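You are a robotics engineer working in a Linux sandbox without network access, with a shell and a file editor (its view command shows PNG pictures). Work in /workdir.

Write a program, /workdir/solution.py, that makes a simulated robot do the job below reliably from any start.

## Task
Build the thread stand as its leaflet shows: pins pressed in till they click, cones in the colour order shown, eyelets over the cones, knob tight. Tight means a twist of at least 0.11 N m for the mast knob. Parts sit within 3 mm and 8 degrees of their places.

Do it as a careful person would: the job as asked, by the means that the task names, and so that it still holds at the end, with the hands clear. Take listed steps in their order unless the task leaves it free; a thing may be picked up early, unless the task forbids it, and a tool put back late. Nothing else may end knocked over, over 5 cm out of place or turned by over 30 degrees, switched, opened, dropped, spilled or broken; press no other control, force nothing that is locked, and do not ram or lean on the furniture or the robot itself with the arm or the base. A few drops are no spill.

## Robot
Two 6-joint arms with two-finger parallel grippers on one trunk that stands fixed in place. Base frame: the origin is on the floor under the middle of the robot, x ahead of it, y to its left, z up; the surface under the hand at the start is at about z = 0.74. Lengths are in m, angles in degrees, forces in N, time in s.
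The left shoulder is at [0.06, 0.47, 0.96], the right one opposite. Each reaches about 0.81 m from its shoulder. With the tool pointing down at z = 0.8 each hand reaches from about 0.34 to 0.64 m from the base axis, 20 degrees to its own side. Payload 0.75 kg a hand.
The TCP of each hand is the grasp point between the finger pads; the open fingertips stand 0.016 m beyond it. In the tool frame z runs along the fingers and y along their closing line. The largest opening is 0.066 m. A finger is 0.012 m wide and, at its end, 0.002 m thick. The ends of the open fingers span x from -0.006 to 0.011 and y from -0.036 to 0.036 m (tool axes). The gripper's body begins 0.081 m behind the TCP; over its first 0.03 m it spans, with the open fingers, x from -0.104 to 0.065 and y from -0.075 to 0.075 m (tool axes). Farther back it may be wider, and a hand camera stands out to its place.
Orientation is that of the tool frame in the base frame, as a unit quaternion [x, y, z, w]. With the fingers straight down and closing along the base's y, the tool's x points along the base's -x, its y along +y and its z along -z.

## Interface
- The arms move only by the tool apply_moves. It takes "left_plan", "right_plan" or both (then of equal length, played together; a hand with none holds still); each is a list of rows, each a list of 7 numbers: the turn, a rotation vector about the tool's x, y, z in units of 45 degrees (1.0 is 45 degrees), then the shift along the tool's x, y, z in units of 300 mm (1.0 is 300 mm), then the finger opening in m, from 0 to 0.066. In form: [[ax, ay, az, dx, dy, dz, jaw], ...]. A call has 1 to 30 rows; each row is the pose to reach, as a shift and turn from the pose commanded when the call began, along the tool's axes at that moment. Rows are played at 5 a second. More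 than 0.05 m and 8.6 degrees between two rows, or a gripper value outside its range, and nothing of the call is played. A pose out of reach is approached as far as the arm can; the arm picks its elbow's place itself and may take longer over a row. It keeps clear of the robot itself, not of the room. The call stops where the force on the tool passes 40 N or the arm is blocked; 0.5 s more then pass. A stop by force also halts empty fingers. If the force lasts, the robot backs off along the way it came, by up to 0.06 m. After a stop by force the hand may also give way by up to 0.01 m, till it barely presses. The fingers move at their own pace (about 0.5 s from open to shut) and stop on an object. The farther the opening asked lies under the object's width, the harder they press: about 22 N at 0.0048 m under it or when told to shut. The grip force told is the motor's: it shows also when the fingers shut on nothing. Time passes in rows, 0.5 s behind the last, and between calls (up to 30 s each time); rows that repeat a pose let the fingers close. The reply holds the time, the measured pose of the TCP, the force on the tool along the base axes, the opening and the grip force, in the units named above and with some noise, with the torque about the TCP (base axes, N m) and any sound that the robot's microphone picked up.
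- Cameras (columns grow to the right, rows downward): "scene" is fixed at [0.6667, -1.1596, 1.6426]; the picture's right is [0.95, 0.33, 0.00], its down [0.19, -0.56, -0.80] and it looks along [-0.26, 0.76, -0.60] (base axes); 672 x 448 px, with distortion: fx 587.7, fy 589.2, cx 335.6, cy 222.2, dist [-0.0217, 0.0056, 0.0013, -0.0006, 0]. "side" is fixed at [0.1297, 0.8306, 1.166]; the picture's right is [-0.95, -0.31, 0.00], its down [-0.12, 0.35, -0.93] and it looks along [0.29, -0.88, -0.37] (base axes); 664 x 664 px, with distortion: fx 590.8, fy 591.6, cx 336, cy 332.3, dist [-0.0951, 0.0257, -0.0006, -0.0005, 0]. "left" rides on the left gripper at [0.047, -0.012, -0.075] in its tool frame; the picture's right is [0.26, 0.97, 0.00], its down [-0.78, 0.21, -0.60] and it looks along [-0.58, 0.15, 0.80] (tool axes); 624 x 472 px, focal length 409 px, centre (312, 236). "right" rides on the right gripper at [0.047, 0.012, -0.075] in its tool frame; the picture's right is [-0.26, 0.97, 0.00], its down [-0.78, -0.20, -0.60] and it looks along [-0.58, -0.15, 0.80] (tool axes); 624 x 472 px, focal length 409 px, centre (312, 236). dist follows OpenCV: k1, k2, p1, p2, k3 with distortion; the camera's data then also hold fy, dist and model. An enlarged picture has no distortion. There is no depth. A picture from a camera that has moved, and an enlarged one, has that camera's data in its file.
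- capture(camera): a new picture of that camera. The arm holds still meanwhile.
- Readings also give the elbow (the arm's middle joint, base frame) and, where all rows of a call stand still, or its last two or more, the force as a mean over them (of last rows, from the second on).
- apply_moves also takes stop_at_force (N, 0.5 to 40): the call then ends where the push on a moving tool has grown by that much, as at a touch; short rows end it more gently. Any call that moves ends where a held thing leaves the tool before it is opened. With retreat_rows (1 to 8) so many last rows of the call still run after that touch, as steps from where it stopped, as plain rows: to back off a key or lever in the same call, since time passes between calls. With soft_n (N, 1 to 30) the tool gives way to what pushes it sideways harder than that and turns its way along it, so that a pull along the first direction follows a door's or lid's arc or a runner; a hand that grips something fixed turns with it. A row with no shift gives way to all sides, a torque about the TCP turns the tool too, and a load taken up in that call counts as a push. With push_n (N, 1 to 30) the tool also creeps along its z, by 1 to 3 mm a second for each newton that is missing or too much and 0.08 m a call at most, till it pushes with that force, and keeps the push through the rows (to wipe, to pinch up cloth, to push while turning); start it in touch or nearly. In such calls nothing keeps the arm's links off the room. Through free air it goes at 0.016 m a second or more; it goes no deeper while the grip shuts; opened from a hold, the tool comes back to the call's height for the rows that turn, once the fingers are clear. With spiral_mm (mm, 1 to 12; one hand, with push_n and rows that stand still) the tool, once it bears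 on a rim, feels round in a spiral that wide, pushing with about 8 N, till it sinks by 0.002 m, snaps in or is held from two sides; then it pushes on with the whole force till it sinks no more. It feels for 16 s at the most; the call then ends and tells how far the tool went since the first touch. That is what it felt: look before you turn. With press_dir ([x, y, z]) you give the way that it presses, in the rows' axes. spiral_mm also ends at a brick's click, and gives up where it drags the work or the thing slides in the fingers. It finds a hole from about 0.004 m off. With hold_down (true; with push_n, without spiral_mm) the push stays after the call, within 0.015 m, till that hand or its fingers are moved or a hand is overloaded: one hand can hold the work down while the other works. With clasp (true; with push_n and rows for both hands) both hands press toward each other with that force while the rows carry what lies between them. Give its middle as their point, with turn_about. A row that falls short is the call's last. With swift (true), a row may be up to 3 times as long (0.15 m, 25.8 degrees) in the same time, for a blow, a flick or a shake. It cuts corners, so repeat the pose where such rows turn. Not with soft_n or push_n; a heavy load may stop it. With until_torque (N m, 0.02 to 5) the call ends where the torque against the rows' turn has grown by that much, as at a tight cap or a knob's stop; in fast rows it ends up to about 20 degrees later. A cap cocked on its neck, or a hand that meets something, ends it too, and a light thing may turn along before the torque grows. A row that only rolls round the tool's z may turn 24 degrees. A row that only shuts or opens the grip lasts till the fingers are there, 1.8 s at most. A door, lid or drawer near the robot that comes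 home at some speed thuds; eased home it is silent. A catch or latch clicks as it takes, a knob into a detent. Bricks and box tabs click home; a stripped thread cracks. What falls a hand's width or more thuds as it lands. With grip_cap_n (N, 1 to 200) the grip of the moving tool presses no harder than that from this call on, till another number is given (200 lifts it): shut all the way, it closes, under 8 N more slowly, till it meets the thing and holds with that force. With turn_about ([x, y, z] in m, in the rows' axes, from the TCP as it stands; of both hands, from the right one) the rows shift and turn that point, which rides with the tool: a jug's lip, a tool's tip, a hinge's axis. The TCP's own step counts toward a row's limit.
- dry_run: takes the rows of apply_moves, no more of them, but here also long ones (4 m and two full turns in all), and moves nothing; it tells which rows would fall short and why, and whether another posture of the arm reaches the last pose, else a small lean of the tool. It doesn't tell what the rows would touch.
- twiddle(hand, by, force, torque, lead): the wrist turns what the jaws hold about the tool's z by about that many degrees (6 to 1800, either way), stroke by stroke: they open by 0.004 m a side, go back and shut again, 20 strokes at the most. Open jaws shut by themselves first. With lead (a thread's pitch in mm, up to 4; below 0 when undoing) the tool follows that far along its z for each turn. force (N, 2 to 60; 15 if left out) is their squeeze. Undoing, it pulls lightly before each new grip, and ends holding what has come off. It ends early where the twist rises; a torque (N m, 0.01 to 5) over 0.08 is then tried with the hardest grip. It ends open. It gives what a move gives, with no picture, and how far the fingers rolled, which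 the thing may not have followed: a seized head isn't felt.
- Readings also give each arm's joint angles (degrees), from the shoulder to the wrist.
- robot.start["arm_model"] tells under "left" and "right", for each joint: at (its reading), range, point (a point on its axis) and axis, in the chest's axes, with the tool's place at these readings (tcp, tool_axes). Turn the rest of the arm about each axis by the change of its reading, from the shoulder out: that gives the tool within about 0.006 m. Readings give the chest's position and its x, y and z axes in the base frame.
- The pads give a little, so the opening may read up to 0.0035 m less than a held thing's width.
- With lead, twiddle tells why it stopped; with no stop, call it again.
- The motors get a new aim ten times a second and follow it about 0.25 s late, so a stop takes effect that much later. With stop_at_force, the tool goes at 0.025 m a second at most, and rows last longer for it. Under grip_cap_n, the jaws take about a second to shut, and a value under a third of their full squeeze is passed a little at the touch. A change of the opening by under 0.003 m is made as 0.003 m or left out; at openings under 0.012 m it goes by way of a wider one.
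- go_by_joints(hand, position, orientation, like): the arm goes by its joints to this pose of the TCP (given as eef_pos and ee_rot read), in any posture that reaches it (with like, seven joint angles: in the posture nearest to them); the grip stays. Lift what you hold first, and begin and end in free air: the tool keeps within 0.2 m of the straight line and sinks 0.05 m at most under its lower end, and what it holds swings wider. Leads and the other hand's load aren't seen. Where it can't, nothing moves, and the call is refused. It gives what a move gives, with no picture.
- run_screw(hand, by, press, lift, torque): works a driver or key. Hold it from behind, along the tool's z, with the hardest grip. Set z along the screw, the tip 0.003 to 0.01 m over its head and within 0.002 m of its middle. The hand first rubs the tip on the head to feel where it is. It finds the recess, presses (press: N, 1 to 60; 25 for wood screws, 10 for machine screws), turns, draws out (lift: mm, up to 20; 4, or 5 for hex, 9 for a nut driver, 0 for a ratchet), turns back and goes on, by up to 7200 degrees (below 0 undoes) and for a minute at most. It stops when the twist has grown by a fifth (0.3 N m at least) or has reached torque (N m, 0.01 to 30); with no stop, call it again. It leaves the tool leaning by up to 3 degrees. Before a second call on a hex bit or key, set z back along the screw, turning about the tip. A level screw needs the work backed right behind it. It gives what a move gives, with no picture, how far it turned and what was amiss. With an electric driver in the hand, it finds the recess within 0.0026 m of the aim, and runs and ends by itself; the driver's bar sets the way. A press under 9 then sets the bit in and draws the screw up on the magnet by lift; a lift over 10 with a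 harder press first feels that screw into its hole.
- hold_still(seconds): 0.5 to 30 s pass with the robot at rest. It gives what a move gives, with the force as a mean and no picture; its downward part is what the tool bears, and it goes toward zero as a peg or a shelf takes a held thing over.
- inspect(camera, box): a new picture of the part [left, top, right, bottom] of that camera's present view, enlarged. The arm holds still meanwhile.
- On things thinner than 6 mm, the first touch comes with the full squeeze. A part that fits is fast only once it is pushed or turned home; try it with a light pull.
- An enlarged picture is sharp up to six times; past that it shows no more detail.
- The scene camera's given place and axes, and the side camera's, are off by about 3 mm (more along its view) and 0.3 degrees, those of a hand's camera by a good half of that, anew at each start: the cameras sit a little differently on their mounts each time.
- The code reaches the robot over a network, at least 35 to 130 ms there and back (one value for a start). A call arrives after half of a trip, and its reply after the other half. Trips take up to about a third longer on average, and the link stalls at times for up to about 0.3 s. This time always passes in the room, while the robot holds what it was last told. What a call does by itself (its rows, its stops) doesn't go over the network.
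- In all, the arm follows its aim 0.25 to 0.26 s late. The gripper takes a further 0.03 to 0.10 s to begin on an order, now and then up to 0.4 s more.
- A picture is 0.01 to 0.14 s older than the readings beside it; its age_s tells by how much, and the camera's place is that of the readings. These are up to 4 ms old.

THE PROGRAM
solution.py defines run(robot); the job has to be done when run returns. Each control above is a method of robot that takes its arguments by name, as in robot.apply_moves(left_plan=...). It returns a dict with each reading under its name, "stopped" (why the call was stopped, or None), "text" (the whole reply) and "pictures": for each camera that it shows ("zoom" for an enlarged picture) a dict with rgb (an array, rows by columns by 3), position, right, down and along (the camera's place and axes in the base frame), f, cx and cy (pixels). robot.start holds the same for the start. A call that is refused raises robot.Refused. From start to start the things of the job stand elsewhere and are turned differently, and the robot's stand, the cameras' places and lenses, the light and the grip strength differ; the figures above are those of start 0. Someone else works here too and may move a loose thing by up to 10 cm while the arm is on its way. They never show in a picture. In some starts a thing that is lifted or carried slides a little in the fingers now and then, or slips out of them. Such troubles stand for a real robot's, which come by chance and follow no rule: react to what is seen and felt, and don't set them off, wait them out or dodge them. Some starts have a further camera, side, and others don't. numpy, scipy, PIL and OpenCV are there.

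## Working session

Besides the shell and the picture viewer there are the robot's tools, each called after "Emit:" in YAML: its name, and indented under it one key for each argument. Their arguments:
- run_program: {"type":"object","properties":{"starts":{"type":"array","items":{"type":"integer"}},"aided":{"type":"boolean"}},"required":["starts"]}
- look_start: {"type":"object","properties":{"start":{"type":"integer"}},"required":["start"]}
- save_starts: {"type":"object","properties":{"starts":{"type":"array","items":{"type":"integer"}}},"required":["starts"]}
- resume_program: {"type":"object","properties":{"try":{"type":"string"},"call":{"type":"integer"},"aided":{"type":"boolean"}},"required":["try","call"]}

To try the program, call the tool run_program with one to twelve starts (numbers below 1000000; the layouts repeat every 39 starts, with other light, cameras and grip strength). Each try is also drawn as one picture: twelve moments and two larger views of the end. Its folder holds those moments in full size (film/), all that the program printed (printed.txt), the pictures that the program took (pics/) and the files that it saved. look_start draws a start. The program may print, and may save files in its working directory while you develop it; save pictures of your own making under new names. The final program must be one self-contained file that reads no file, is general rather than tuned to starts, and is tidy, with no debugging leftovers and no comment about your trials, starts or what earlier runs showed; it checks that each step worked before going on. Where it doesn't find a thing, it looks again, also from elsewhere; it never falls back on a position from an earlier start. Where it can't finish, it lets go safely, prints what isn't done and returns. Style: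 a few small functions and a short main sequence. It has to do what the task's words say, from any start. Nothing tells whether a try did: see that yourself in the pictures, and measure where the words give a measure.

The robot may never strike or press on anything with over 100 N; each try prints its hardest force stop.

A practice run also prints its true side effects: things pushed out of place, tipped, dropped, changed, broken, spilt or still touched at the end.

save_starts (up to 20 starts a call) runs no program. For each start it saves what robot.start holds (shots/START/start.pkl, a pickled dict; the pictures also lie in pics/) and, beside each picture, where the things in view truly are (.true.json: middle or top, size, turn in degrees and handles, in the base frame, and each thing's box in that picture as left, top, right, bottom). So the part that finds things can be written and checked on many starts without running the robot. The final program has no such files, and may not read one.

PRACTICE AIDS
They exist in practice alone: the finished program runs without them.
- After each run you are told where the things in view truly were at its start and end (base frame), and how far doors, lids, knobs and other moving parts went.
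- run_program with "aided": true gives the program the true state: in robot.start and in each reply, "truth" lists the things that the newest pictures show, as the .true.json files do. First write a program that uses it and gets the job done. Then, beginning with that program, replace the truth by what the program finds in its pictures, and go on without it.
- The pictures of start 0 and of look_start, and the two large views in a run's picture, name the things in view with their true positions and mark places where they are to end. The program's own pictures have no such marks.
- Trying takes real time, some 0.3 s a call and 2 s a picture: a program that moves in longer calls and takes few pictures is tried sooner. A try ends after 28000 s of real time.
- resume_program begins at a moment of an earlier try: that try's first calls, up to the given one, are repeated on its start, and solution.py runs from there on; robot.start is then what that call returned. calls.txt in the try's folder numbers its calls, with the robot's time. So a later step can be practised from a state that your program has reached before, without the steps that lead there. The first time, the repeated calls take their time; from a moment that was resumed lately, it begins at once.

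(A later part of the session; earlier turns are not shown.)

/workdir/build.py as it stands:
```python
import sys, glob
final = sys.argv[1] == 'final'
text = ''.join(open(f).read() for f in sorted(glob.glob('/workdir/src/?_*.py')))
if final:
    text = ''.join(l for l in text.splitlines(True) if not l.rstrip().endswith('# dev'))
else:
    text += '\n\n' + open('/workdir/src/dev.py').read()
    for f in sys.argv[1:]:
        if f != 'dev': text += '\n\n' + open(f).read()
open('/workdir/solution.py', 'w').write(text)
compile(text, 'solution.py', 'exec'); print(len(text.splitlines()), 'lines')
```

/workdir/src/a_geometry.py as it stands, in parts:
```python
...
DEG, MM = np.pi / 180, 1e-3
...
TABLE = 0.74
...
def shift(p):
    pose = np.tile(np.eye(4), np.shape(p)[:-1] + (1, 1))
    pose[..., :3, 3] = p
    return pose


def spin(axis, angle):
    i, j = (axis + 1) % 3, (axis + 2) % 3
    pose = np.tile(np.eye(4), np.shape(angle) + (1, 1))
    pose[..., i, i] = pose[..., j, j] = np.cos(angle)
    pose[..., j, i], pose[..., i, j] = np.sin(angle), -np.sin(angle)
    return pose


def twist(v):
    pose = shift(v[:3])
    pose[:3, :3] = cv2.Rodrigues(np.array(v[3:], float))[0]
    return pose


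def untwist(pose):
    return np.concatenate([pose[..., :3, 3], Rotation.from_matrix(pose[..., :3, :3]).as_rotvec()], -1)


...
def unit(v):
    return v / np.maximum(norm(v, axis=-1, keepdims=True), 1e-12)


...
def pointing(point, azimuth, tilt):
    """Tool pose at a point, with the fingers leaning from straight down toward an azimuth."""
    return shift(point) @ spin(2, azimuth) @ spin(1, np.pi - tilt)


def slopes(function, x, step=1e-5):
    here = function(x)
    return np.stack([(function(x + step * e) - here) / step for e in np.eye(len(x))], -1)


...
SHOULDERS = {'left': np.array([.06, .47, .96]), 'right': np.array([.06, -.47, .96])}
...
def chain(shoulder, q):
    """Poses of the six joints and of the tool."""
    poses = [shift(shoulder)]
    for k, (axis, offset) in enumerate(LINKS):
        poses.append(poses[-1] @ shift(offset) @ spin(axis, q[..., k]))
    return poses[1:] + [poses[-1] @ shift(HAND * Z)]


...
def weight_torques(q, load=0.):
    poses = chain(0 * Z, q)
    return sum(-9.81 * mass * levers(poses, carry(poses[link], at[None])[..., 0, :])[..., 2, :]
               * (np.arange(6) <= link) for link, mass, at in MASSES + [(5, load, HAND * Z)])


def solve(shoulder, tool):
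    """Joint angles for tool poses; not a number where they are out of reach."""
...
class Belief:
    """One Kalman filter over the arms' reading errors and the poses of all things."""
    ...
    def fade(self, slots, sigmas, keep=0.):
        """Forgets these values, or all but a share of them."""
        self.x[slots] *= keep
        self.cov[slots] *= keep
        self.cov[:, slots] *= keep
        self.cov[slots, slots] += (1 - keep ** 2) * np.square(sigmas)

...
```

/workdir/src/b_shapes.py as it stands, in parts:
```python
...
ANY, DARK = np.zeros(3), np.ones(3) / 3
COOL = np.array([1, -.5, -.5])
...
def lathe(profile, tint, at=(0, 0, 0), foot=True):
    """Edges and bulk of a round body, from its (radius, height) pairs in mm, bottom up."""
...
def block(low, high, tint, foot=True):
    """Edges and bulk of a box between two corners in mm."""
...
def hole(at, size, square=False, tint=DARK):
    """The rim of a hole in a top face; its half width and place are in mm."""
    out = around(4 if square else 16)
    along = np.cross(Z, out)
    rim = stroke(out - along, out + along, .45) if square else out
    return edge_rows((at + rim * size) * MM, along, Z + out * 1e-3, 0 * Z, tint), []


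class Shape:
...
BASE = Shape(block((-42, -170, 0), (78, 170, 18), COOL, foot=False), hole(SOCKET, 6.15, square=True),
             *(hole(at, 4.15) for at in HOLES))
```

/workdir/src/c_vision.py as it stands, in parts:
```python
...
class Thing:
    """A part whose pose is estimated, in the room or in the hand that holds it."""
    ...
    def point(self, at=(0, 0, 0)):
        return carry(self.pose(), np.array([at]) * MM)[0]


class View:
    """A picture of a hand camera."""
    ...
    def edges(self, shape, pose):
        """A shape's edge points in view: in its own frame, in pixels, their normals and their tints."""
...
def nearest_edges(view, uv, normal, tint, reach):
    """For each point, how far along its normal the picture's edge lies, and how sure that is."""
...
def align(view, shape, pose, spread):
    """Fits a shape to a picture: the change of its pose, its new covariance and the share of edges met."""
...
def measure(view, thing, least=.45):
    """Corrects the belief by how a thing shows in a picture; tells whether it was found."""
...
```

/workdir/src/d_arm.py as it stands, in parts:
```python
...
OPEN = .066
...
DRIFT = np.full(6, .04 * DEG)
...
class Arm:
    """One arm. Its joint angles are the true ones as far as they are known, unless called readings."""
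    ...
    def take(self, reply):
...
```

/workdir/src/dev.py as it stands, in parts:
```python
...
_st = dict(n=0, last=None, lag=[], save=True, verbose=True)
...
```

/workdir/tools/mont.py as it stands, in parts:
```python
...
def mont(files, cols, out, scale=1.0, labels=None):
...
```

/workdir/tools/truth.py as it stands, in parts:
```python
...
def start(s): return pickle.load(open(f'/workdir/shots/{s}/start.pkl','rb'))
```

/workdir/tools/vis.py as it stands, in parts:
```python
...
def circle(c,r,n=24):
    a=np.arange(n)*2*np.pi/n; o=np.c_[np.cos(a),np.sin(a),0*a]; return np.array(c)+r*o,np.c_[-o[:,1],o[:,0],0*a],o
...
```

Emit:
run_program:
  starts: [1,2,3,5]
  aided: true

```text
start 1: the program ran to its end; ended at 92 s after 62 calls; force stops 0; side effects: none; picture: runs/011_start1/film.png
truly, at the start (base frame, m): felt pad middle [0.453, -0.196, 0.744], turned 162.0 degrees; cone holder middle [0.33, -0.382, 0.759], turned 93.0 degrees; overlock cone middle [0.549, 0.298, 0.795], turned 123.0 degrees; felt pad middle [0.449, -0.292, 0.744], turned -43.0 degrees; cone holder middle [0.461, -0.385, 0.759], turned -72.0 degrees; overlock cone middle [0.759, 0.297, 0.795], turned -16.0 degrees; felt pad middle [0.356, -0.155, 0.744], turned -162.0 degrees; cone holder middle [0.664, -0.325, 0.759], turned -157.0 degrees; overlock cone middle [0.612, 0.429, 0.795], turned -20.0 degrees; felt pad middle [0.324, -0.287, 0.744], turned -71.0 degrees; cone holder middle [0.345, 0.097, 0.759], turned 67.0 degrees; overlock cone middle [0.464, 0.43, 0.795], turned 123.0 degrees; mast middle [0.573, -0.378, 0.856], turned -85.0 degrees; guide bar middle [0.345, 0.308, 0.746], turned -101.0 degrees; wound bobbin middle [0.418, 0.066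, 0.745], turned -112.0 degrees; spool pin middle [0.554, -0.179, 0.795], turned -85.0 degrees
truly, at the end (base frame, m): felt pad middle [0.453, -0.196, 0.744], turned 162.0 degrees; cone holder middle [0.33, -0.382, 0.759], turned 93.0 degrees; overlock cone middle [0.549, 0.298, 0.795], turned 123.0 degrees; felt pad middle [0.449, -0.292, 0.744], turned -43.0 degrees; cone holder middle [0.461, -0.385, 0.759], turned -72.0 degrees; overlock cone middle [0.759, 0.297, 0.795], turned -16.0 degrees; felt pad middle [0.356, -0.155, 0.744], turned -162.0 degrees; cone holder middle [0.664, -0.325, 0.759], turned -157.0 degrees; overlock cone middle [0.612, 0.429, 0.795], turned -20.0 degrees; felt pad middle [0.324, -0.287, 0.744], turned -71.0 degrees; cone holder middle [0.345, 0.097, 0.759], turned 67.0 degrees; overlock cone middle [0.464, 0.43, 0.795], turned 123.0 degrees; mast middle [0.573, -0.378, 0.856], turned -85.0 degrees; guide bar middle [0.345, 0.308, 0.746], turned -101.0 degrees; wound bobbin middle [0.418, 0.066, 0.745], turned -112.0 degrees; spool pin middle [0.554, -0.179, 0.795], turned -85.0 degrees
wall 7440.287969350815
wall 7516.886710882187

start 2: the program ran to its end; ended at 95 s after 62 calls; force stops 0; side effects: none; picture: runs/011_start2/film.png
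truly, at the start (base frame, m): felt pad middle [0.433, -0.297, 0.744], turned -105.0 degrees; cone holder middle [0.684, -0.506, 0.759], turned -49.0 degrees; overlock cone middle [0.522, 0.225, 0.795], turned -54.0 degrees; felt pad middle [0.435, -0.39, 0.744], turned -90.0 degrees; cone holder middle [0.293, -0.432, 0.759], turned 177.0 degrees; overlock cone middle [0.695, 0.261, 0.795], turned 170.0 degrees; felt pad middle [0.269, -0.255, 0.744], turned 65.0 degrees; cone holder middle [0.364, -0.459, 0.759], turned -70.0 degrees; overlock cone middle [0.571, 0.355, 0.795], turned -78.0 degrees; felt pad middle [0.411, -0.548, 0.744], turned -98.0 degrees; cone holder middle [0.294, -0.13, 0.759], turned -132.0 degrees; overlock cone middle [0.319, -0.01, 0.795], turned -85.0 degrees; mast middle [0.52, -0.528, 0.856], turned -94.0 degrees; guide bar middle [0.358, 0.339, 0.746], turned 90.0 degrees; wound bobbin middle [0.554, -0.047, 0.745], turned -160.0 degrees; spool pin middle [0.532, -0.328, 0.795], turned -94.0 degrees
truly, at the end (base frame, m): felt pad middle [0.433, -0.297, 0.744], turned -105.0 degrees; cone holder middle [0.684, -0.506, 0.759], turned -49.0 degrees; overlock cone middle [0.522, 0.225, 0.795], turned -54.0 degrees; felt pad middle [0.435, -0.39, 0.744], turned -90.0 degrees; cone holder middle [0.293, -0.432, 0.759], turned 177.0 degrees; overlock cone middle [0.695, 0.261, 0.795], turned 170.0 degrees; felt pad middle [0.269, -0.255, 0.744], turned 65.0 degrees; cone holder middle [0.364, -0.459, 0.759], turned -70.0 degrees; overlock cone middle [0.571, 0.355, 0.795], turned -78.0 degrees; felt pad middle [0.411, -0.548, 0.744], turned -98.0 degrees; cone holder middle [0.294, -0.13, 0.759], turned -132.0 degrees; overlock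 cone middle [0.319, -0.01, 0.795], turned -85.0 degrees; mast middle [0.52, -0.528, 0.856], turned -94.0 degrees; guide bar middle [0.358, 0.339, 0.746], turned 90.0 degrees; wound bobbin middle [0.554, -0.047, 0.745], turned -160.0 degrees; spool pin middle [0.532, -0.328, 0.795], turned -94.0 degrees
wall 7439.494692564011
wall 7517.843029260635

start 3: the program ran to its end; ended at 99 s after 62 calls; force stops 0; side effects: none; picture: runs/011_start3/film.png
truly, at the start (base frame, m): felt pad middle [0.333, -0.074, 0.744], turned -146.0 degrees; cone holder middle [0.651, -0.402, 0.759], turned -146.0 degrees; overlock cone middle [0.376, 0.128, 0.795], turned 125.0 degrees; felt pad middle [0.443, -0.522, 0.744], turned 97.0 degrees; cone holder middle [0.329, -0.308, 0.759], turned -99.0 degrees; overlock cone middle [0.459, 0.236, 0.795], turned 125.0 degrees; felt pad middle [0.421, -0.237, 0.744], turned 99.0 degrees; cone holder middle [0.311, -0.496, 0.759], turned -76.0 degrees; overlock cone middle [0.496, 0.389, 0.795], turned 170.0 degrees; felt pad middle [0.39, -0.391, 0.744], turned -37.0 degrees; cone holder middle [0.321, -0.182, 0.759], turned -141.0 degrees; overlock cone middle [0.756, 0.264, 0.795], turned -42.0 degrees; mast middle [0.551, -0.43, 0.856], turned -88.0 degrees; guide bar middle [0.342, 0.377, 0.746], turned -86.0 degrees; wound bobbin middle [0.295, 0.124, 0.745], turned 124.0 degrees; spool pin middle [0.545, -0.23, 0.795], turned -88.0 degrees
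truly, at the end (base frame, m): felt pad middle [0.333, -0.074, 0.744], turned -146.0 degrees; cone holder middle [0.651, -0.402, 0.759], turned -146.0 degrees; overlock cone middle [0.376, 0.128, 0.795], turned 125.0 degrees; felt pad middle [0.443, -0.522, 0.744], turned 97.0 degrees; cone holder middle [0.329, -0.308, 0.759], turned -99.0 degrees; overlock cone middle [0.459, 0.236, 0.795], turned 125.0 degrees; felt pad middle [0.421, -0.237, 0.744], turned 99.0 degrees; cone holder middle [0.311, -0.496, 0.759], turned -76.0 degrees; overlock cone middle [0.496, 0.389, 0.795], turned 170.0 degrees; felt pad middle [0.39, -0.391, 0.744], turned -37.0 degrees; cone holder middle [0.321, -0.182, 0.759], turned -141.0 degrees; overlock cone middle [0.756, 0.264, 0.795], turned -42.0 degrees; mast middle [0.551, -0.43, 0.856], turned -88.0 degrees; guide bar middle [0.342, 0.377, 0.746], turned -86.0 degrees; wound bobbin middle [0.295, 0.124, 0.745], turned 124.0 degrees; spool pin middle [0.545, -0.23, 0.795], turned -88.0 degrees
wall 7439.728365659714
wall 7519.758159637451

start 5: the program ran to its end; ended at 83 s after 62 calls; force stops 0; side effects: none; picture: runs/011_start5/film.png
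truly, at the start (base frame, m): felt pad middle [0.401, -0.243, 0.744], turned -171.0 degrees; cone holder middle [0.493, -0.227, 0.759], turned 170.0 degrees; overlock cone middle [0.678, 0.3, 0.795], turned -103.0 degrees; felt pad middle [0.756, -0.437, 0.744], turned -157.0 degrees; cone holder middle [0.477, -0.394, 0.759], turned 153.0 degrees; overlock cone middle [0.56, 0.275, 0.795], turned 20.0 degrees; felt pad middle [0.376, -0.046, 0.744], turned -12.0 degrees; cone holder middle [0.316, -0.466, 0.759], turned 15.0 degrees; overlock cone middle [0.582, 0.376, 0.795], turned -167.0 degrees; felt pad middle [0.335, -0.372, 0.744], turned -135.0 degrees; cone holder middle [0.434, -0.472, 0.759], turned -162.0 degrees; overlock cone middle [0.471, 0.225, 0.795], turned -96.0 degrees; mast middle [0.585, -0.44, 0.856], turned -90.0 degrees; guide bar middle [0.369, 0.223, 0.746], turned 90.0 degrees; wound bobbin middle [0.361, -0.181, 0.745], turned -22.0 degrees; spool pin middle [0.585, -0.24, 0.795], turned -90.0 degrees
truly, at the end (base frame, m): felt pad middle [0.401, -0.243, 0.744], turned -171.0 degrees; cone holder middle [0.493, -0.227, 0.759], turned 170.0 degrees; overlock cone middle [0.678, 0.3, 0.795], turned -103.0 degrees; felt pad middle [0.756, -0.437, 0.744], turned -157.0 degrees; cone holder middle [0.477, -0.394, 0.759], turned 153.0 degrees; overlock cone middle [0.56, 0.275, 0.795], turned 20.0 degrees; felt pad middle [0.376, -0.046, 0.744], turned -12.0 degrees; cone holder middle [0.316, -0.466, 0.759], turned 15.0 degrees; overlock cone middle [0.582, 0.376, 0.795], turned -167.0 degrees; felt pad middle [0.335, -0.372, 0.744], turned -135.0 degrees; cone holder middle [0.434, -0.472, 0.759], turned -162.0 degrees; overlock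 cone middle [0.471, 0.225, 0.795], turned -96.0 degrees; mast middle [0.585, -0.44, 0.856], turned -90.0 degrees; guide bar middle [0.369, 0.223, 0.746], turned 90.0 degrees; wound bobbin middle [0.361, -0.181, 0.745], turned -22.0 degrees; spool pin middle [0.585, -0.24, 0.795], turned -90.0 degrees
wall 7440.02369427681
wall 7508.215655088425
```

```bash
cd /workdir; cat > tools/lib.py <<'E'
import glob,sys,pickle
for f in sorted(glob.glob('/workdir/src/?_*.py'))+['/workdir/src/dev.py']: exec(compile(open(f).read(),f,'exec'))
sys.path.insert(0,'/workdir/tools'); from mont import mont
E
python - <<'E'
exec(open('tools/lib.py').read())
np.set_printoptions(precision=2)
ALL=[]
for s in (1,2,3,5):
    rec=pickle.load(open(f'runs/011_start{s}/rec.pkl','rb'))
    for h in SHOULDERS:
        R=[r for r in rec if r[0]==h and r[1]!='far']
        qc=np.array([r[2] for r in R]); d=np.sign([r[3] for r in R]); e=(np.array([r[4] for r in R])-qc)/DEG; g=weight_torques(qc)
        big=np.array([r[1]!='back' or i%4==2 for i,r in enumerate(R)])
        out=[]
        for j in range(6):
            A=np.c_[np.ones(len(e)),g[:,j],-d[:,j]][big]; c=np.linalg.lstsq(A,e[big,j],rcond=None)[0]; out.append((*c,np.std(A@c-e[big,j])))
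        out=np.array(out); print(s,h[0],'c',out[:,0],'g',out[:,1],'fr',out[:,2],'sd',out[:,3])
        ALL.append((qc[big],d[big],e[big],g[big]))
        # repeatability
        F0=[r for r in R if r[1]=='forth0']; F1=[r for r in R if r[1]=='forth1']
        dp=np.array([(spin(2,-a[2][0])@(chain(0*Z,b[4])[-1]-chain(0*Z,a[4])[-1]))[:3,3] for a,b in zip(F0,F1)])/MM
        print('      repeat sd',dp.std(0),'joint gain',np.mean([(b[4]-a[4])*np.sign(a[3]) for a,b in zip(F0,F1)],0)/DEG)
qc,d,e,g=(np.concatenate(a) for a in zip(*ALL))
for j in range(6):
    A=np.c_[np.ones(len(e)),g[:,j],-d[:,j],-d[:,j]*np.abs(g[:,j])]; c=np.linalg.lstsq(A,e[:,j],rcond=None)[0]; print(j,c.round(3),np.std(A@c-e[:,j]).round(2),g[:,j].min().round(2),g[:,j].max().round(2))
E
```

```text
1 l c [-0.02  0.31  1.27  0.04 -0.07 -0.02] g [  0.     0.11  -0.16   0.51   0.53 -48.52] fr [0.2  0.66 0.48 0.13 0.07 0.26] sd [0.22 0.3  0.39 0.19 0.25 0.31]
      repeat sd [1.18 1.1  1.17] joint gain [ 0.06 -0.16  0.   -0.02  0.01  0.06]
1 r c [ 0.03 -0.    8.66  0.02 -0.08 -0.06] g [  0.     0.19  -1.88   0.57   0.77 -56.82] fr [0.26 0.54 0.4  0.08 0.13 0.14] sd [0.21 0.27 0.3  0.51 0.21 0.56]
      repeat sd [1.18 1.07 0.99] joint gain [ 0.07 -0.1  -0.11  0.23 -0.06 -0.25]
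2 l c [ 0.04  0.18 -1.3  -0.02  0.33  0.08] g [ 0.    0.1   0.47  0.24 -0.41 35.33] fr [0.29 0.55 0.48 0.11 0.14 0.46] sd [0.33 0.26 0.32 0.56 0.2  0.67]
      repeat sd [1.05 1.5  1.56] joint gain [ 0.12 -0.07  0.16 -0.1   0.19  0.19]
2 r c [-0.05 -0.14 -8.33  0.04  0.23 -0.13] g [ 0.    0.18  2.07  1.03 -0.11 98.71] fr [0.25 0.63 0.47 0.14 0.12 0.3 ] sd [0.21 0.33 0.33 0.3  0.35 0.4 ]
      repeat sd [1.37 1.06 1.66] joint gain [ 0.13 -0.02  0.17  0.25  0.03 -0.  ]
3 l c [ 0.04  0.21  0.18 -0.06  0.16  0.13] g [  0.     0.13   0.09   0.66  -0.11 -11.83] fr [0.22 0.65 0.42 0.16 0.16 0.37] sd [0.1  0.14 0.2  0.16 0.18 0.2 ]
      repeat sd [0.45 0.81 1.03] joint gain [ 0.03 -0.03 -0.05  0.02  0.   -0.02]
3 r c [ 0.04  0.    1.69 -0.15 -0.    0.06] g [ 0.    0.13 -0.24  1.27  0.45 -7.33] fr [0.29 0.56 0.42 0.21 0.11 0.3 ] sd [0.11 0.2  0.18 0.5  0.16 0.48]
      repeat sd [0.58 0.57 0.96] joint gain [-0.06  0.1   0.15  0.19  0.01  0.25]
5 l c [ 0.07 -0.11  1.22 -0.04 -0.14  0.16] g [  0.     0.15  -0.11   0.4    0.59 -15.76] fr [0.25 0.6  0.58 0.21 0.17 0.38] sd [0.18 0.24 0.22 0.22 0.22 0.34]
      repeat sd [0.75 1.23 0.9 ] joint gain [ 0.01  0.05  0.12  0.   -0.02 -0.04]
5 r c [ 0.12  0.06 -1.64 -0.17 -0.17  0.2 ] g [ 0.    0.15  0.52  0.42  0.66 -4.38] fr [0.33 0.48 0.5  0.07 0.12 0.25] sd [0.17 0.17 0.26 0.36 0.26 0.46]
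      repeat sd [0.88 0.7  1.51] joint gain [ 0.06  0.02  0.24  0.11  0.03 -0.08]
0 [0.04 0.   0.26 0.  ] 0.21 0.0 0.0
1 [0.06 0.14 0.19 0.07] 0.23 0.9 9.15
2 [0.54 0.02 0.24 0.06] 0.32 3.93 4.57
3 [-0.04  0.75  0.14  0.  ] 0.39 -0.42 0.46
4 [0.02 0.35 0.11 0.04] 0.25 -0.19 0.75
5 [  0.05 -21.62   0.34 -37.31] 0.47 -0.01 0.01
```

```bash
cd /workdir; cat > exp/e3.py <<'E'
def run(robot):
    B = Belief(); arms=[Arm(robot,B,'left'), Arm(robot,B,'right')]; rec=[]; C={}
    def both(paths,tag):
        kw={}
        for a,P in zip(arms,paths):
            st=untwist(inv(C[a])@P); kw[a.side+'_plan']=np.c_[st[:,3:]/(45*DEG),st[:,:3]/.3,np.full(len(P),OPEN)].tolist()
        r=robot.apply_moves(**kw)
        for a,P in zip(arms,paths):
            a.take(r); rec.append((a.side,tag,P[-1],a.read_pose,a.reading.copy(),solve(a.shoulder,P[-1]))); C[a]=P[-1]
    T0={}
    for a in arms[::-1]:
        T=pointing(a.shoulder+[.55,0,.08],0,.6); r=robot.go_by_joints(hand=a.side,position=T[:3,3].tolist(),orientation=Rotation.from_matrix(T[:3,:3]).as_quat().tolist()); C[a]=T0[a]=T
    L,R=arms
    def at(y):
        y=np.array(y)*MM
        return [shift(np.outer(y,Y))@T0[L], shift(R.shoulder)@spin(2,y/.55)@shift(-R.shoulder)@T0[R]]
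    pats={'6':[6],'20':[20],'20hold':[20,20,20],'6+4x.3':[4.8,5.1,5.4,5.7,6],'6+3x1':[3,4,5,6],'6+2x2':[2,4,6],'geo':[3,4.5,5.3,5.7,5.9,6]}
    try:
        for tag,p in pats.items():
            for k in range(21): both(at(np.array(p)*(-1)**k),(tag,k))
    finally: pickle.dump(rec,open('rec.pkl','wb'))
E
python build.py exp/e3.py
```

```text
574 lines
```

Emit:
run_program:
  starts: [2,3]
  aided: true

```text
start 2: the program ran to its end; ended at 183 s after 149 calls; force stops 0; side effects: none; picture: runs/012_start2/film.png
truly, at the start (base frame, m): felt pad middle [0.433, -0.297, 0.744], turned -105.0 degrees; cone holder middle [0.684, -0.506, 0.759], turned -49.0 degrees; overlock cone middle [0.522, 0.225, 0.795], turned -54.0 degrees; felt pad middle [0.435, -0.39, 0.744], turned -90.0 degrees; cone holder middle [0.293, -0.432, 0.759], turned 177.0 degrees; overlock cone middle [0.695, 0.261, 0.795], turned 170.0 degrees; felt pad middle [0.269, -0.255, 0.744], turned 65.0 degrees; cone holder middle [0.364, -0.459, 0.759], turned -70.0 degrees; overlock cone middle [0.571, 0.355, 0.795], turned -78.0 degrees; felt pad middle [0.411, -0.548, 0.744], turned -98.0 degrees; cone holder middle [0.294, -0.13, 0.759], turned -132.0 degrees; overlock cone middle [0.319, -0.01, 0.795], turned -85.0 degrees; mast middle [0.52, -0.528, 0.856], turned -94.0 degrees; guide bar middle [0.358, 0.339, 0.746], turned 90.0 degrees; wound bobbin middle [0.554, -0.047, 0.745], turned -160.0 degrees; spool pin middle [0.532, -0.328, 0.795], turned -94.0 degrees
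truly, at the end (base frame, m): felt pad middle [0.433, -0.297, 0.744], turned -105.0 degrees; cone holder middle [0.684, -0.506, 0.759], turned -49.0 degrees; overlock cone middle [0.522, 0.225, 0.795], turned -54.0 degrees; felt pad middle [0.435, -0.39, 0.744], turned -90.0 degrees; cone holder middle [0.293, -0.432, 0.759], turned 177.0 degrees; overlock cone middle [0.695, 0.261, 0.795], turned 170.0 degrees; felt pad middle [0.269, -0.255, 0.744], turned 65.0 degrees; cone holder middle [0.364, -0.459, 0.759], turned -70.0 degrees; overlock cone middle [0.571, 0.355, 0.795], turned -78.0 degrees; felt pad middle [0.411, -0.548, 0.744], turned -98.0 degrees; cone holder middle [0.294, -0.13, 0.759], turned -132.0 degrees; overlock cone middle [0.319, -0.01, 0.795], turned -85.0 degrees; mast middle [0.52, -0.528, 0.856], turned -94.0 degrees; guide bar middle [0.358, 0.339, 0.746], turned 90.0 degrees; wound bobbin middle [0.554, -0.047, 0.745], turned -160.0 degrees; spool pin middle [0.532, -0.328, 0.795], turned -94.0 degrees

start 3: the program ran to its end; ended at 189 s after 149 calls; force stops 0; side effects: none; picture: runs/012_start3/film.png
truly, at the start (base frame, m): felt pad middle [0.333, -0.074, 0.744], turned -146.0 degrees; cone holder middle [0.651, -0.402, 0.759], turned -146.0 degrees; overlock cone middle [0.376, 0.128, 0.795], turned 125.0 degrees; felt pad middle [0.443, -0.522, 0.744], turned 97.0 degrees; cone holder middle [0.329, -0.308, 0.759], turned -99.0 degrees; overlock cone middle [0.459, 0.236, 0.795], turned 125.0 degrees; felt pad middle [0.421, -0.237, 0.744], turned 99.0 degrees; cone holder middle [0.311, -0.496, 0.759], turned -76.0 degrees; overlock cone middle [0.496, 0.389, 0.795], turned 170.0 degrees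; felt pad middle [0.39, -0.391, 0.744], turned -37.0 degrees; cone holder middle [0.321, -0.182, 0.759], turned -141.0 degrees; overlock cone middle [0.756, 0.264, 0.795], turned -42.0 degrees; mast middle [0.551, -0.43, 0.856], turned -88.0 degrees; guide bar middle [0.342, 0.377, 0.746], turned -86.0 degrees; wound bobbin middle [0.295, 0.124, 0.745], turned 124.0 degrees; spool pin middle [0.545, -0.23, 0.795], turned -88.0 degrees
truly, at the end (base frame, m): felt pad middle [0.333, -0.074, 0.744], turned -146.0 degrees; cone holder middle [0.651, -0.402, 0.759], turned -146.0 degrees; overlock cone middle [0.376, 0.128, 0.795], turned 125.0 degrees; felt pad middle [0.443, -0.522, 0.744], turned 97.0 degrees; cone holder middle [0.329, -0.308, 0.759], turned -99.0 degrees; overlock cone middle [0.459, 0.236, 0.795], turned 125.0 degrees; felt pad middle [0.421, -0.237, 0.744], turned 99.0 degrees; cone holder middle [0.311, -0.496, 0.759], turned -76.0 degrees; overlock cone middle [0.496, 0.389, 0.795], turned 170.0 degrees; felt pad middle [0.39, -0.391, 0.744], turned -37.0 degrees; cone holder middle [0.321, -0.182, 0.759], turned -141.0 degrees; overlock cone middle [0.756, 0.264, 0.795], turned -42.0 degrees; mast middle [0.551, -0.43, 0.856], turned -88.0 degrees; guide bar middle [0.342, 0.377, 0.746], turned -86.0 degrees; wound bobbin middle [0.295, 0.124, 0.745], turned 124.0 degrees; spool pin middle [0.545, -0.23, 0.795], turned -88.0 degrees
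```

```bash
cd /workdir; python - <<'E'
exec(open('tools/lib.py').read())
np.set_printoptions(precision=2)
for s in (2,3):
    rec=pickle.load(open(f'runs/012_start{s}/rec.pkl','rb'))
    for h in SHOULDERS:
        for tag in dict.fromkeys(r[1][0] for r in rec):
            R=[r for r in rec if r[0]==h and r[1][0]==tag and r[1][1]>0]
            e=np.array([(r[3]-r[2])[1,3]*(-1)**r[1][1] for r in R])/MM; q=np.array([(r[4]-r[5])*(-1)**r[1][1] for r in R])/DEG
            sd=lambda v: np.sqrt((v[::2].var(0,ddof=1)+v[1::2].var(0,ddof=1))/2)
            print(s,h[0],f'{tag:8s} mean {e.mean():.2f} sd {sd(e):.2f}','q sd',sd(q), e[:10] if tag in('20',) else '')
E
```

```text
2 l 6        mean -1.55 sd 1.03 q sd [0.13 0.09 0.13 0.09 0.19 0.16] 
2 l 20       mean 1.64 sd 1.68 q sd [0.22 0.05 0.34 0.18 0.29 0.3 ] [ 2.9  0.   4.5 -1.2  2.3  0.2  3.8  1.   2.5 -1.7]
2 l 20hold   mean 1.04 sd 1.30 q sd [0.17 0.28 0.76 0.12 0.56 0.23] 
2 l 6+4x.3   mean -2.39 sd 0.40 q sd [0.05 0.05 0.13 0.06 0.07 0.08] 
2 l 6+3x1    mean -2.68 sd 0.72 q sd [0.09 0.02 0.04 0.07 0.04 0.12] 
2 l 6+2x2    mean -2.64 sd 0.37 q sd [0.05 0.02 0.04 0.04 0.06 0.08] 
2 l geo      mean -2.43 sd 0.47 q sd [0.06 0.02 0.04 0.04 0.1  0.08] 
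2 r 6        mean -2.53 sd 0.71 q sd [0.1  0.08 0.13 0.14 0.15 0.07] 
2 r 20       mean 0.32 sd 2.17 q sd [0.29 0.07 0.23 0.27 0.34 0.29] [-0.1 -3.   1.2 -1.5  0.6 -0.5  3.2 -1.4  4.3 -3.3]
2 r 20hold   mean 0.30 sd 1.56 q sd [0.18 0.07 0.27 0.19 0.28 0.16] 
2 r 6+4x.3   mean -2.60 sd 0.84 q sd [0.13 0.02 0.05 0.23 0.19 0.14] 
2 r 6+3x1    mean -2.45 sd 0.67 q sd [0.09 0.02 0.13 0.14 0.18 0.15] 
2 r 6+2x2    mean -2.83 sd 0.76 q sd [0.1  0.03 0.12 0.18 0.21 0.2 ] 
2 r geo      mean -2.47 sd 0.63 q sd [0.11 0.02 0.1  0.21 0.19 0.15] 
3 l 6        mean -1.44 sd 0.34 q sd [0.04 0.1  0.12 0.05 0.11 0.06] 
3 l 20       mean 1.59 sd 0.52 q sd [0.07 0.06 0.04 0.08 0.07 0.1 ] [1.5 2.6 1.4 2.4 0.2 2.9 0.7 2.5 1.1 1.6]
3 l 20hold   mean 1.39 sd 0.37 q sd [0.04 0.05 0.14 0.04 0.13 0.06] 
3 l 6+4x.3   mean -2.40 sd 0.26 q sd [0.04 0.04 0.02 0.04 0.03 0.06] 
3 l 6+3x1    mean -2.37 sd 0.30 q sd [0.04 0.02 0.02 0.04 0.02 0.04] 
3 l 6+2x2    mean -2.46 sd 0.40 q sd [0.05 0.02 0.02 0.04 0.03 0.05] 
3 l geo      mean -2.66 sd 0.37 q sd [0.04 0.02 0.02 0.02 0.01 0.06] 
3 r 6        mean -2.54 sd 0.54 q sd [0.08 0.06 0.08 0.13 0.2  0.07] 
3 r 20       mean 0.19 sd 0.61 q sd [0.08 0.03 0.04 0.16 0.2  0.1 ] [ 0.9  0.   0.5  0.6  0.2 -0.6  0.2  0.4 -0.1  0.7]
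3 r 20hold   mean 0.22 sd 0.83 q sd [0.13 0.02 0.04 0.21 0.23 0.11] 
3 r 6+4x.3   mean -2.96 sd 0.40 q sd [0.05 0.03 0.06 0.17 0.16 0.08] 
3 r 6+3x1    mean -3.14 sd 0.38 q sd [0.04 0.02 0.06 0.12 0.22 0.09] 
3 r 6+2x2    mean -3.16 sd 0.35 q sd [0.07 0.02 0.03 0.19 0.19 0.1 ] 
3 r geo      mean -3.08 sd 0.52 q sd [0.07 0.02 0.03 0.19 0.16 0.12] 
```

```bash
cd /workdir; cat > tools/shapefit.py <<'E'
exec(open('/workdir/tools/lib.py').read())
from scipy.optimize import least_squares
from scipy.spatial import cKDTree
class Still(View):
    def __init__(s,e):
        s.tag,s.rgb,s.f,s.centre,s.T=e[:5]; s.image=cv2.GaussianBlur(s.rgb.astype(np.float32),(0,0),.8); s.size=np.array(s.rgb.shape[1::-1])
        s.clear=1-cv2.dilate(cv2.morphologyEx((s.image.max(2)<(40 if e[5]=='left' else 0)).astype(np.uint8),cv2.MORPH_OPEN,np.ones((41,41),np.uint8)),np.ones((9,9),np.uint8))
    def onz(s,uv,z):
        r=s.T[:3,:3]@np.r_[(np.array(uv)-s.centre)/s.f,1]; return s.T[:3,3]+r*(z-s.T[2,3])/r[2]
def shapefit(views,build,p0,sig,T0,s0=(3,3,.4,.1,.1,.01),reaches=(14,10,7,5,4,3)):
    p0=np.array(p0,float); p=p0.copy(); s0=np.array(s0)*np.repeat([MM,DEG],3); Ts=[]
    for v in views:
        T=inv(v.T)@T0; ch,_,sh=align(v,build(*p),T,np.diag(s0**2)); Ts.append(ch/s0)
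    x=np.r_[0*p,np.concatenate(Ts)]; n=len(p)
    def outl(x,k): return views[k].edges(build(*(p0+x[:n]*sig)),inv(views[k].T)@T0@twist(x[n+6*k:n+6*k+6]*s0))
    for reach in reaches:
        G=[]
        for k,v in enumerate(views):
            _,uv,nn,t=outl(x,k); m,w=nearest_edges(v,uv,nn,t,reach); G.append((uv+nn*m[:,None],nn,w))
        def res(x):
            r=[x*.5]
            for k,(g,nn,w) in enumerate(G):
                _,uv,n2,_=outl(x,k); i=cKDTree(np.c_[uv,n2*30]).query(np.c_[g,nn*30])[1]; r.append(((g-uv[i])*unit(n2[i]+nn)).sum(1)*w)
            return np.concatenate(r)
        x=least_squares(res,x,loss='soft_l1',f_scale=.7,diff_step=None,x_scale=1,max_nfev=12,jac=lambda x:slopes(res,x,2e-3)).x
    ims=[]
    for k,v in enumerate(views):
        im=v.rgb[...,::-1].copy()
        for q in outl(x,k)[1]: cv2.circle(im,(int(q[0]*16),int(q[1]*16)),20,(0,255,255),-1,cv2.LINE_AA,4)
        ims.append(im)
    print(views[0].tag,(p0+x[:n]*sig).round(2),'pose',[(x[n+6*k:n+6*k+6]*s0/np.repeat([MM,DEG],3)).round(1) for k in range(len(views))])
    return ims
E
python - <<'E'
exec(open('tools/shapefit.py').read())
log=pickle.load(open('runs/010_start4/log.pkl','rb')); V=lambda t:[Still(e) for e in log if e[0]==t]
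S=lambda x,y,z=TABLE,a=0: shift([x,y,z])@spin(2,a*DEG)
ims=[]
ims+=shapefit(V('pad'),lambda r,h:Shape(lathe([(29,0),(29,7.2),(r,8)],DARK),hole((0,0,8),h,tint=ANY)),[28,5],.5,S(.343,-.264),(6,6,2,.1,.1,.01))
ims+=shapefit(V('holder'),lambda r1,z1,r2,h:Shape(lathe([(21,0),(r1,z1),(r2,37)],COOL),hole((0,0,37),h)),[17.5,33,15.5,4.6],1,S(.357,-.364),(6,6,2,.1,.1,.01))
ims+=shapefit(V('cone'),lambda r0,z0,r1,z1,r2,z2,r3,z3,rt,h:Shape(lathe([(r0,z0),(r1,z1),(r2,z2),(r3,z3)],ANY,foot=False),lathe([(rt,z3),(rt-.3,110)],ANY,foot=False),hole((0,0,110),h)),[26,4,28.5,12,20,94,14,103,11,8.3],2,S(.488,.326),(5,5,1,.1,.1,.01))
ims+=shapefit(V('bobbin'),lambda h,z:Shape(lathe([(10.5,0),(10.5,z)],ANY),hole((0,0,z),h)),[3.1,9],.5,S(.371,.159),(5,5,1,.1,.1,.01))
ims+=shapefit(V('pintop'),lambda r,c:Shape(lathe([(4,0),(4,103-c),(r,103)],ANY)),[2.5,1.5],.5,S(.585,-.14,.744),(5,5,2,.1,.1,.01))
ims+=shapefit(V('masttop'),lambda z1,z2,t,r:Shape(block((-6,-6,0),(6,6,z1),ANY),block((-t,-t,z1),(t,t,z2),ANY,foot=False),lathe([(r,z2),(r,222.8),(r-1.2,224)],ANY,foot=False)),[198,209,4,3],np.array([2,2,.3,.3]),S(.584,-.34,.744),(5,5,2,.1,.1,1))
ims+=shapefit(V('bar'),lambda w,l,h,a,r,z:Shape(block((-w,-l,0),(w,l,12),-DARK,foot=False),hole((0,0,12),h,True),*[block((-52,y-a,2),(-w,y+a,z),-DARK,foot=False) for y in(-129,-43,43,129)],*[lathe([(r,2),(r,z+1)],ANY,(-60,y,0),foot=False) for y in (-129,-43,43,129)]),[9,140,4.2,4,7,9],1,S(.357,.411,TABLE,9)@shift([.029,0,0]),(5,5,1,.1,.1,1))
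ims+=shapefit(V('peg'),lambda r,h:Shape(lathe([(r,0),(r,h-1),(r-1,h)],ANY)),[2.5,20],np.array([.5,4]),S(.49,.0865,.758,.3)@shift([.06,-.129,0]),(2,2,.4,.1,.1,.01))
mont(ims,4,'view/a.png',.7)
E
```

```text
pad [28.   5.6] pose [array([ 1.5,  2.5, -5.6,  0. ,  0.4, -0. ])]
holder [17.69 32.96 15.36  4.51] pose [array([ 2.5,  1.8, -4. ,  0. ,  0. ,  0. ])]
cone [ 24.77   4.28  27.8   16.48  21.49  96.07  11.23 108.5   11.53   8.86] pose [array([-5.5,  2. , -0.3,  0.1, -0. , -0. ]), array([-8. ,  2.7, -1.2,  0. , -0. , -0. ])]
bobbin [3.13 8.13] pose [array([-4.4,  0.8, -2.8, -0. , -0.1, -0. ])]
pintop [2.46 1.55] pose [array([ 1.8,  3.6, -5.4, -0. , -0. ,  0. ])]
masttop [199.17 210.99   3.99   2.99] pose [array([ 6.6,  2.3, -5.1, -0.2,  0.1,  0. ]), array([  6.9,   1.3, -11.2,  -0.3,  -0.1,   1.1])]
bar [  9.37 141.28   4.11   3.94   2.77   6.78] pose [array([-5. ,  2.7, -6.8,  0.1, -0.1, -0.1]), array([-7.5,  1.5,  5.3,  0. , -0.1, -0.1])]
peg [ 2.59 17.64] pose [array([-2. ,  0.2, -0.1, -0. ,  0. ,  0. ])]
```

View /workdir/view/a.png

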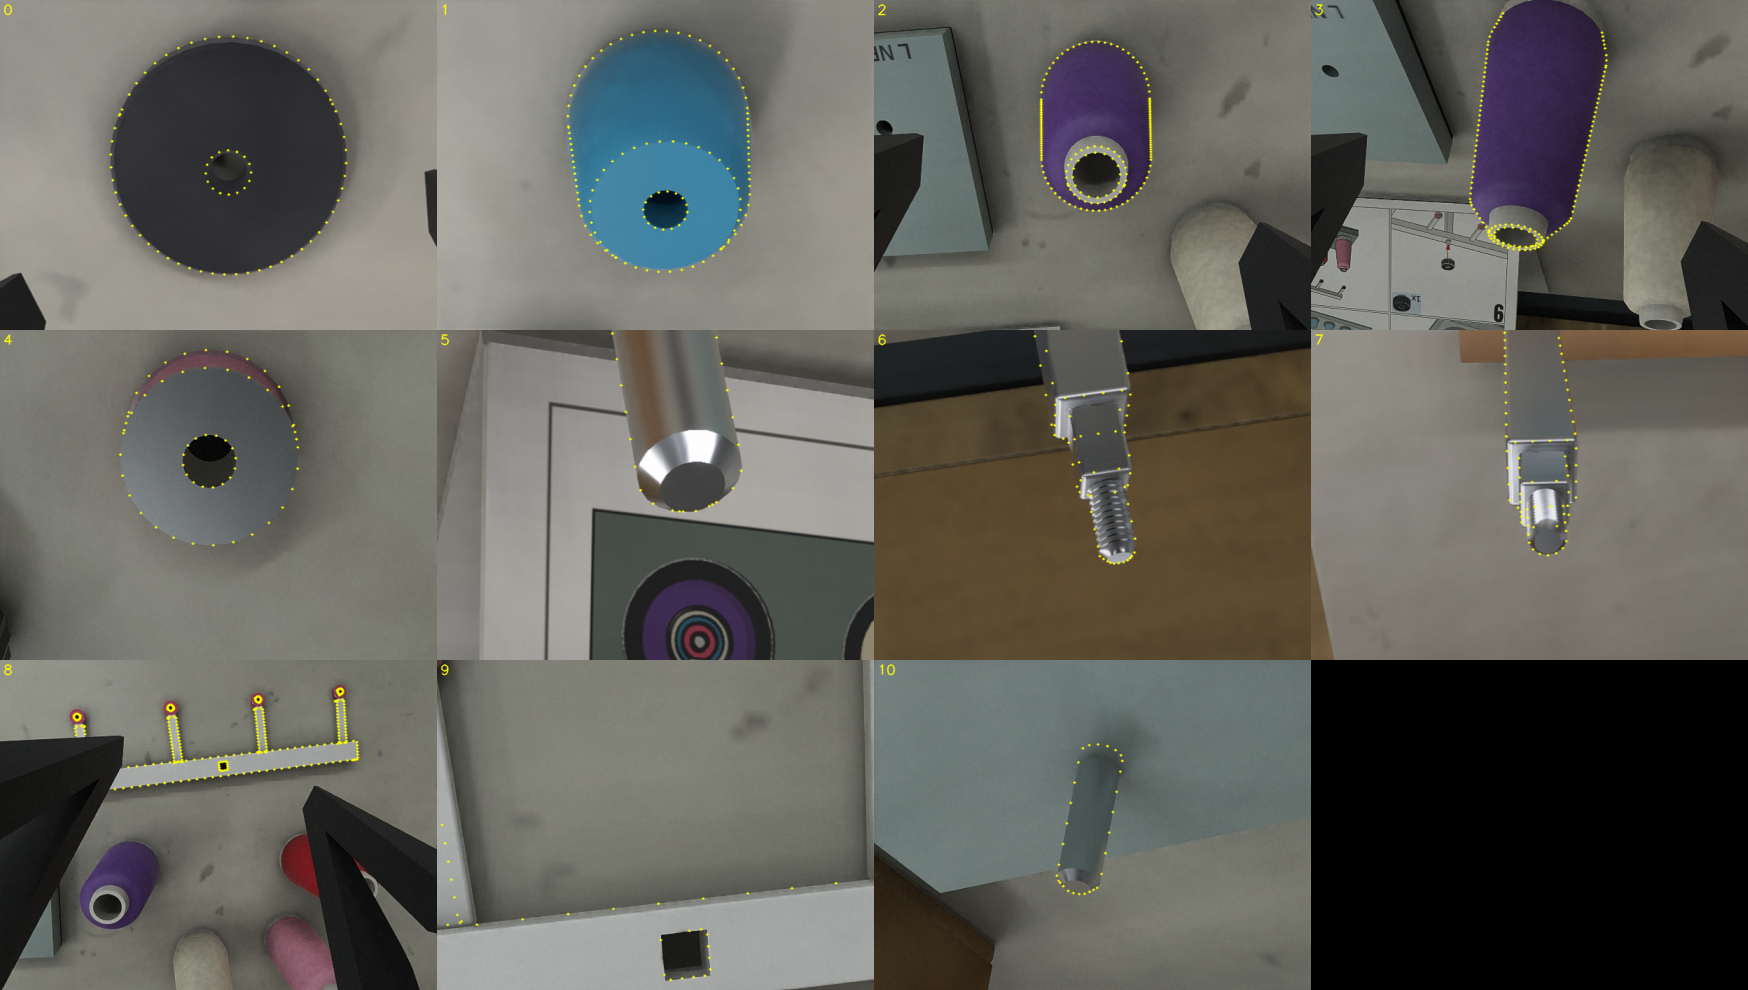

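```bash
cd /workdir; cat >> tools/lib.py <<'E'
import json
def load_pic(f):
    d=json.load(open(f[:-4]+'.json')); d['rgb']=cv2.imread(f)[...,::-1].copy(); return d
class Fake:
    def __init__(s,n): s.start=pickle.load(open(f'/workdir/shots/{n}/start.pkl','rb'))
_st['save']=False
E
python - <<'E'
exec(open('tools/lib.py').read())
log=pickle.load(open('runs/010_start4/log.pkl','rb'))
F=[f for f in sorted(glob.glob('runs/010_start4/pics/*.png')) if not f.split('/')[-1].startswith('000')]
print(len(F),len(log))
rb=Fake(4); B=Belief(); A={h:Arm(rb,B,h) for h in SHOULDERS}
S=lambda x,y,z=TABLE,a=0: shift([x,y,z])@spin(2,a*DEG)
sg=[.0004,.0004,.0002,1e-3,1e-3,1e-3]
T={'base':Thing(B,'base',BASE,S(.497,.0835),[.008,.008,.004,1e-5,1e-5,.02]),
'pad':Thing(B,'pad',Shape(lathe([(29,0),(29,7.2),(28,8)],DARK),hole((0,0,8),5.5,tint=ANY)),S(.343,-.264),sg),
'holder':Thing(B,'holder',Shape(lathe([(21,0),(17.7,33),(15.4,37)],COOL),hole((0,0,37),4.5)),S(.357,-.364),sg),
'bobbin':Thing(B,'bobbin',Shape(lathe([(10.5,0),(10.5,9)],ANY),hole((0,0,9),3.1)),S(.371,.159),sg),
'cone':Thing(B,'cone',Shape(lathe([(11.5,103),(11.3,110)],ANY,foot=False),hole((0,0,110),8.8)),S(.488,.326),sg),
'pintop':Thing(B,'pin',Shape(lathe([(4,0),(4,101.5),(2.5,103)],ANY)),S(.585,-.14,.744),[.0004,.0004,.0003,.01,.01,1e-3])}
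T['pin']=T['pintop']
for f,e in zip(F,log):
    a=A[e[5]]; v=View(a,load_pic(f)); B.fade(a.drift_slots,DRIFT,0.)
    if e[0] in T: measure(v,T[e[0]],.3)
print(T['base'].point(), B.x[T['base'].slots], np.sqrt(np.diag(B.cov))[T['base'].slots]/MM)
for arm in A.values(): print('off',B.x[arm.offset_slots]/DEG,'flex',B.x[arm.flex_slots]/DEG,'mount',B.x[arm.mount_slots]/np.repeat([MM,DEG],3))
E
```

```text
22 22
   fit 1 l base share 1.00 n 133 w 1.3 d [-3.1 -7.7  4.1] [-1.  -1.  -1.6] sd [0.17 0.11 0.42 0.12 0.3  0.06] 
   fit 2 l base share 0.99 n 141 w 1.2 d [-0.2 -0.7  0.8] [ 0.2 -0.1 -0.1] sd [0.14 0.09 0.16 0.07 0.1  0.05] 
   fit 3 l base share 0.95 n 125 w 1.3 d [0.5 0.3 0.1] [ 0.1 -0.3  0.2] sd [0.14 0.21 0.22 0.05 0.11 0.07] 
   fit 4 l base share 0.99 n 176 w 0.4 d [0.1 0.2 0. ] [ 0.  0. -0.] sd [0.11 0.09 0.13 0.06 0.08 0.05] 
   fit 5 l bobbin share 0.77 n 59 w 3.0 d [-4.3  0.7 -4. ] [ 0.1  0.1 -0.2] sd [0.08 0.06 0.26 0.13 0.14 0.3 ] 
   fit 6 l cone share 0.85 n 48 w 5.5 d [-1.9  3.8  0.8] [ 0.1 -0.2  0.5] sd [0.28 0.21 0.39 0.11 0.12 0.27] 
   fit 7 l cone share 0.78 n 48 w 2.3 d [-1.6  1.4 -1.7] [0.1 0.2 0.2] sd [0.51 0.24 0.23 0.11 0.1  0.23] 
   fit 8 r base share 0.97 n 130 w 2.5 d [-2.4  1.6  1.2] [ 0.6  2.2 -3.2] sd [0.13 0.25 0.34 0.08 0.16 0.08] 
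   fit 9 r base share 0.98 n 108 w 1.2 d [ 1.1 -0.9  0.7] [-0.1  0.1 -0.1] sd [0.17 0.08 0.17 0.1  0.08 0.1 ] 
   fit 10 r base share 0.99 n 97 w 1.2 d [-0.6  0.5 -0.6] [0.  0.1 0.1] sd [0.19 0.2  0.18 0.05 0.08 0.07] 
   fit 11 r pad share 0.71 n 76 w 2.0 d [ 0.7 -0.1 -2.1] [-0.1  0.2  0.1] sd [0.05 0.04 0.14 0.13 0.16 0.18] 
   fit 12 r holder share 0.46 n 122 w 1.7 d [ 1.2 -0.2  0.1] [ 0.1 -0.1  0. ] sd [0.12 0.06 0.23 0.09 0.12 0.18] 
   fit 13 r pin share 0.63 n 86 w 0.7 d [ 0.3 -0.4  0. ] [-0.  0. -0.] sd [0.55 0.29 0.4  0.25 0.48 0.18] 
   fit 14 r pin share 0.84 n 22 w 0.8 d [-0.3 -0.2 -0.5] [ 0.  -0.1  0. ] sd [0.57 0.32 0.42 0.22 0.4  0.18] 
[0.492 0.085 0.744] [-0.005  0.001  0.004 -0.     0.    -0.002] [0.359 0.353 0.504 0.01  0.01  2.711]
off [ 0.411  1.336 -0.487 -0.019  1.528 -1.066] flex [ 0.    -0.081 -0.066 -0.116 -0.178 -0.003] mount [ 0.337  3.41  -1.501 -0.006 -0.029 -0.061]
off [ 0.279 -1.033  1.145 -0.908 -0.971 -3.302] flex [ 0.     0.08  -0.107  0.072  0.051  0.   ] mount [ 0.539 -0.671 -1.851 -0.101 -0.029 -0.111]
```

```bash
cd /workdir; python - <<'E'
exec(open('tools/shapefit.py').read())
log=pickle.load(open('runs/010_start4/log.pkl','rb')); V=[Still(e) for e in log if e[0]=='base']
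O=np.array([492,85,0])
pads=[(394,-128),(486,-156),(341,17),(343,-264)]
def build(px,py,yaw,z,pitch,x0,x1,hl,xs,r,hs,py2):
    pl=[block((x0,-hl,0),(x1,hl,z),COOL,foot=False),hole(np.array([xs,0,z]),hs,True)]+[hole(np.array([0,k*pitch,z]),r) for k in(-1.5,-.5,.5,1.5)]
    R=spin(2,yaw*DEG)[:3,:3]; out=[]
    for e,b in pl:
        e=e.copy(); e[:,:4]=e[:,:4]@R.T; e[:,0]+=np.array([px,py,0])*MM; out.append((e,b))
    for p in pads: out.append(lathe([(29,0),(29,7.2),(28,8)],DARK,np.r_[p,0]-O))
    out.append(lathe([(10.5,0),(10.5,9)],ANY,np.array([371,159,0])-O))
    for p in [(488,326),(584,396),(479,507)]: out.append(hole(np.r_[p,110]-O,8.8))
    for p in [(318,-132)]: out.append(lathe([(21,0),(17.7,33),(15.4,37)],COOL,np.r_[p,0]-O))
    return Shape(*out)
ims=shapefit(V,build,[-1,1,0,20,85.5,-42,78,170,60,4.15,6.15,0],np.array([3,3,.5,4,1,2,2,2,2,.3,.3,1]),shift([.492,.085,TABLE]),(4,4,4,1,1,1),(8,6,5,4,3,3))
mont(ims,4,'view/a.png',.7)
E
```

```text
base [  0.13   0.25   0.03  21.86  86.08 -42.11  78.08 170.22  60.07   4.04   6.08   0.  ] pose [array([-0. ,  2.7, -4.4,  0. , -0.1, -0.4]), array([-2. ,  1.9, -4. ,  0. ,  0.1,  0. ]), array([-2.6,  0.9, -4. ,  0. , -0. ,  0.3]), array([-2.4,  1. , -4.1, -0. ,  0.1,  0.2]), array([-1. ,  3.8, -4. , -0.1,  0.1,  0.4]), array([-0.6,  4.2, -3.9,  0. ,  0.1,  0.5]), array([-0.4,  4.1, -4.1,  0. , -0. ,  0.5])]
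```

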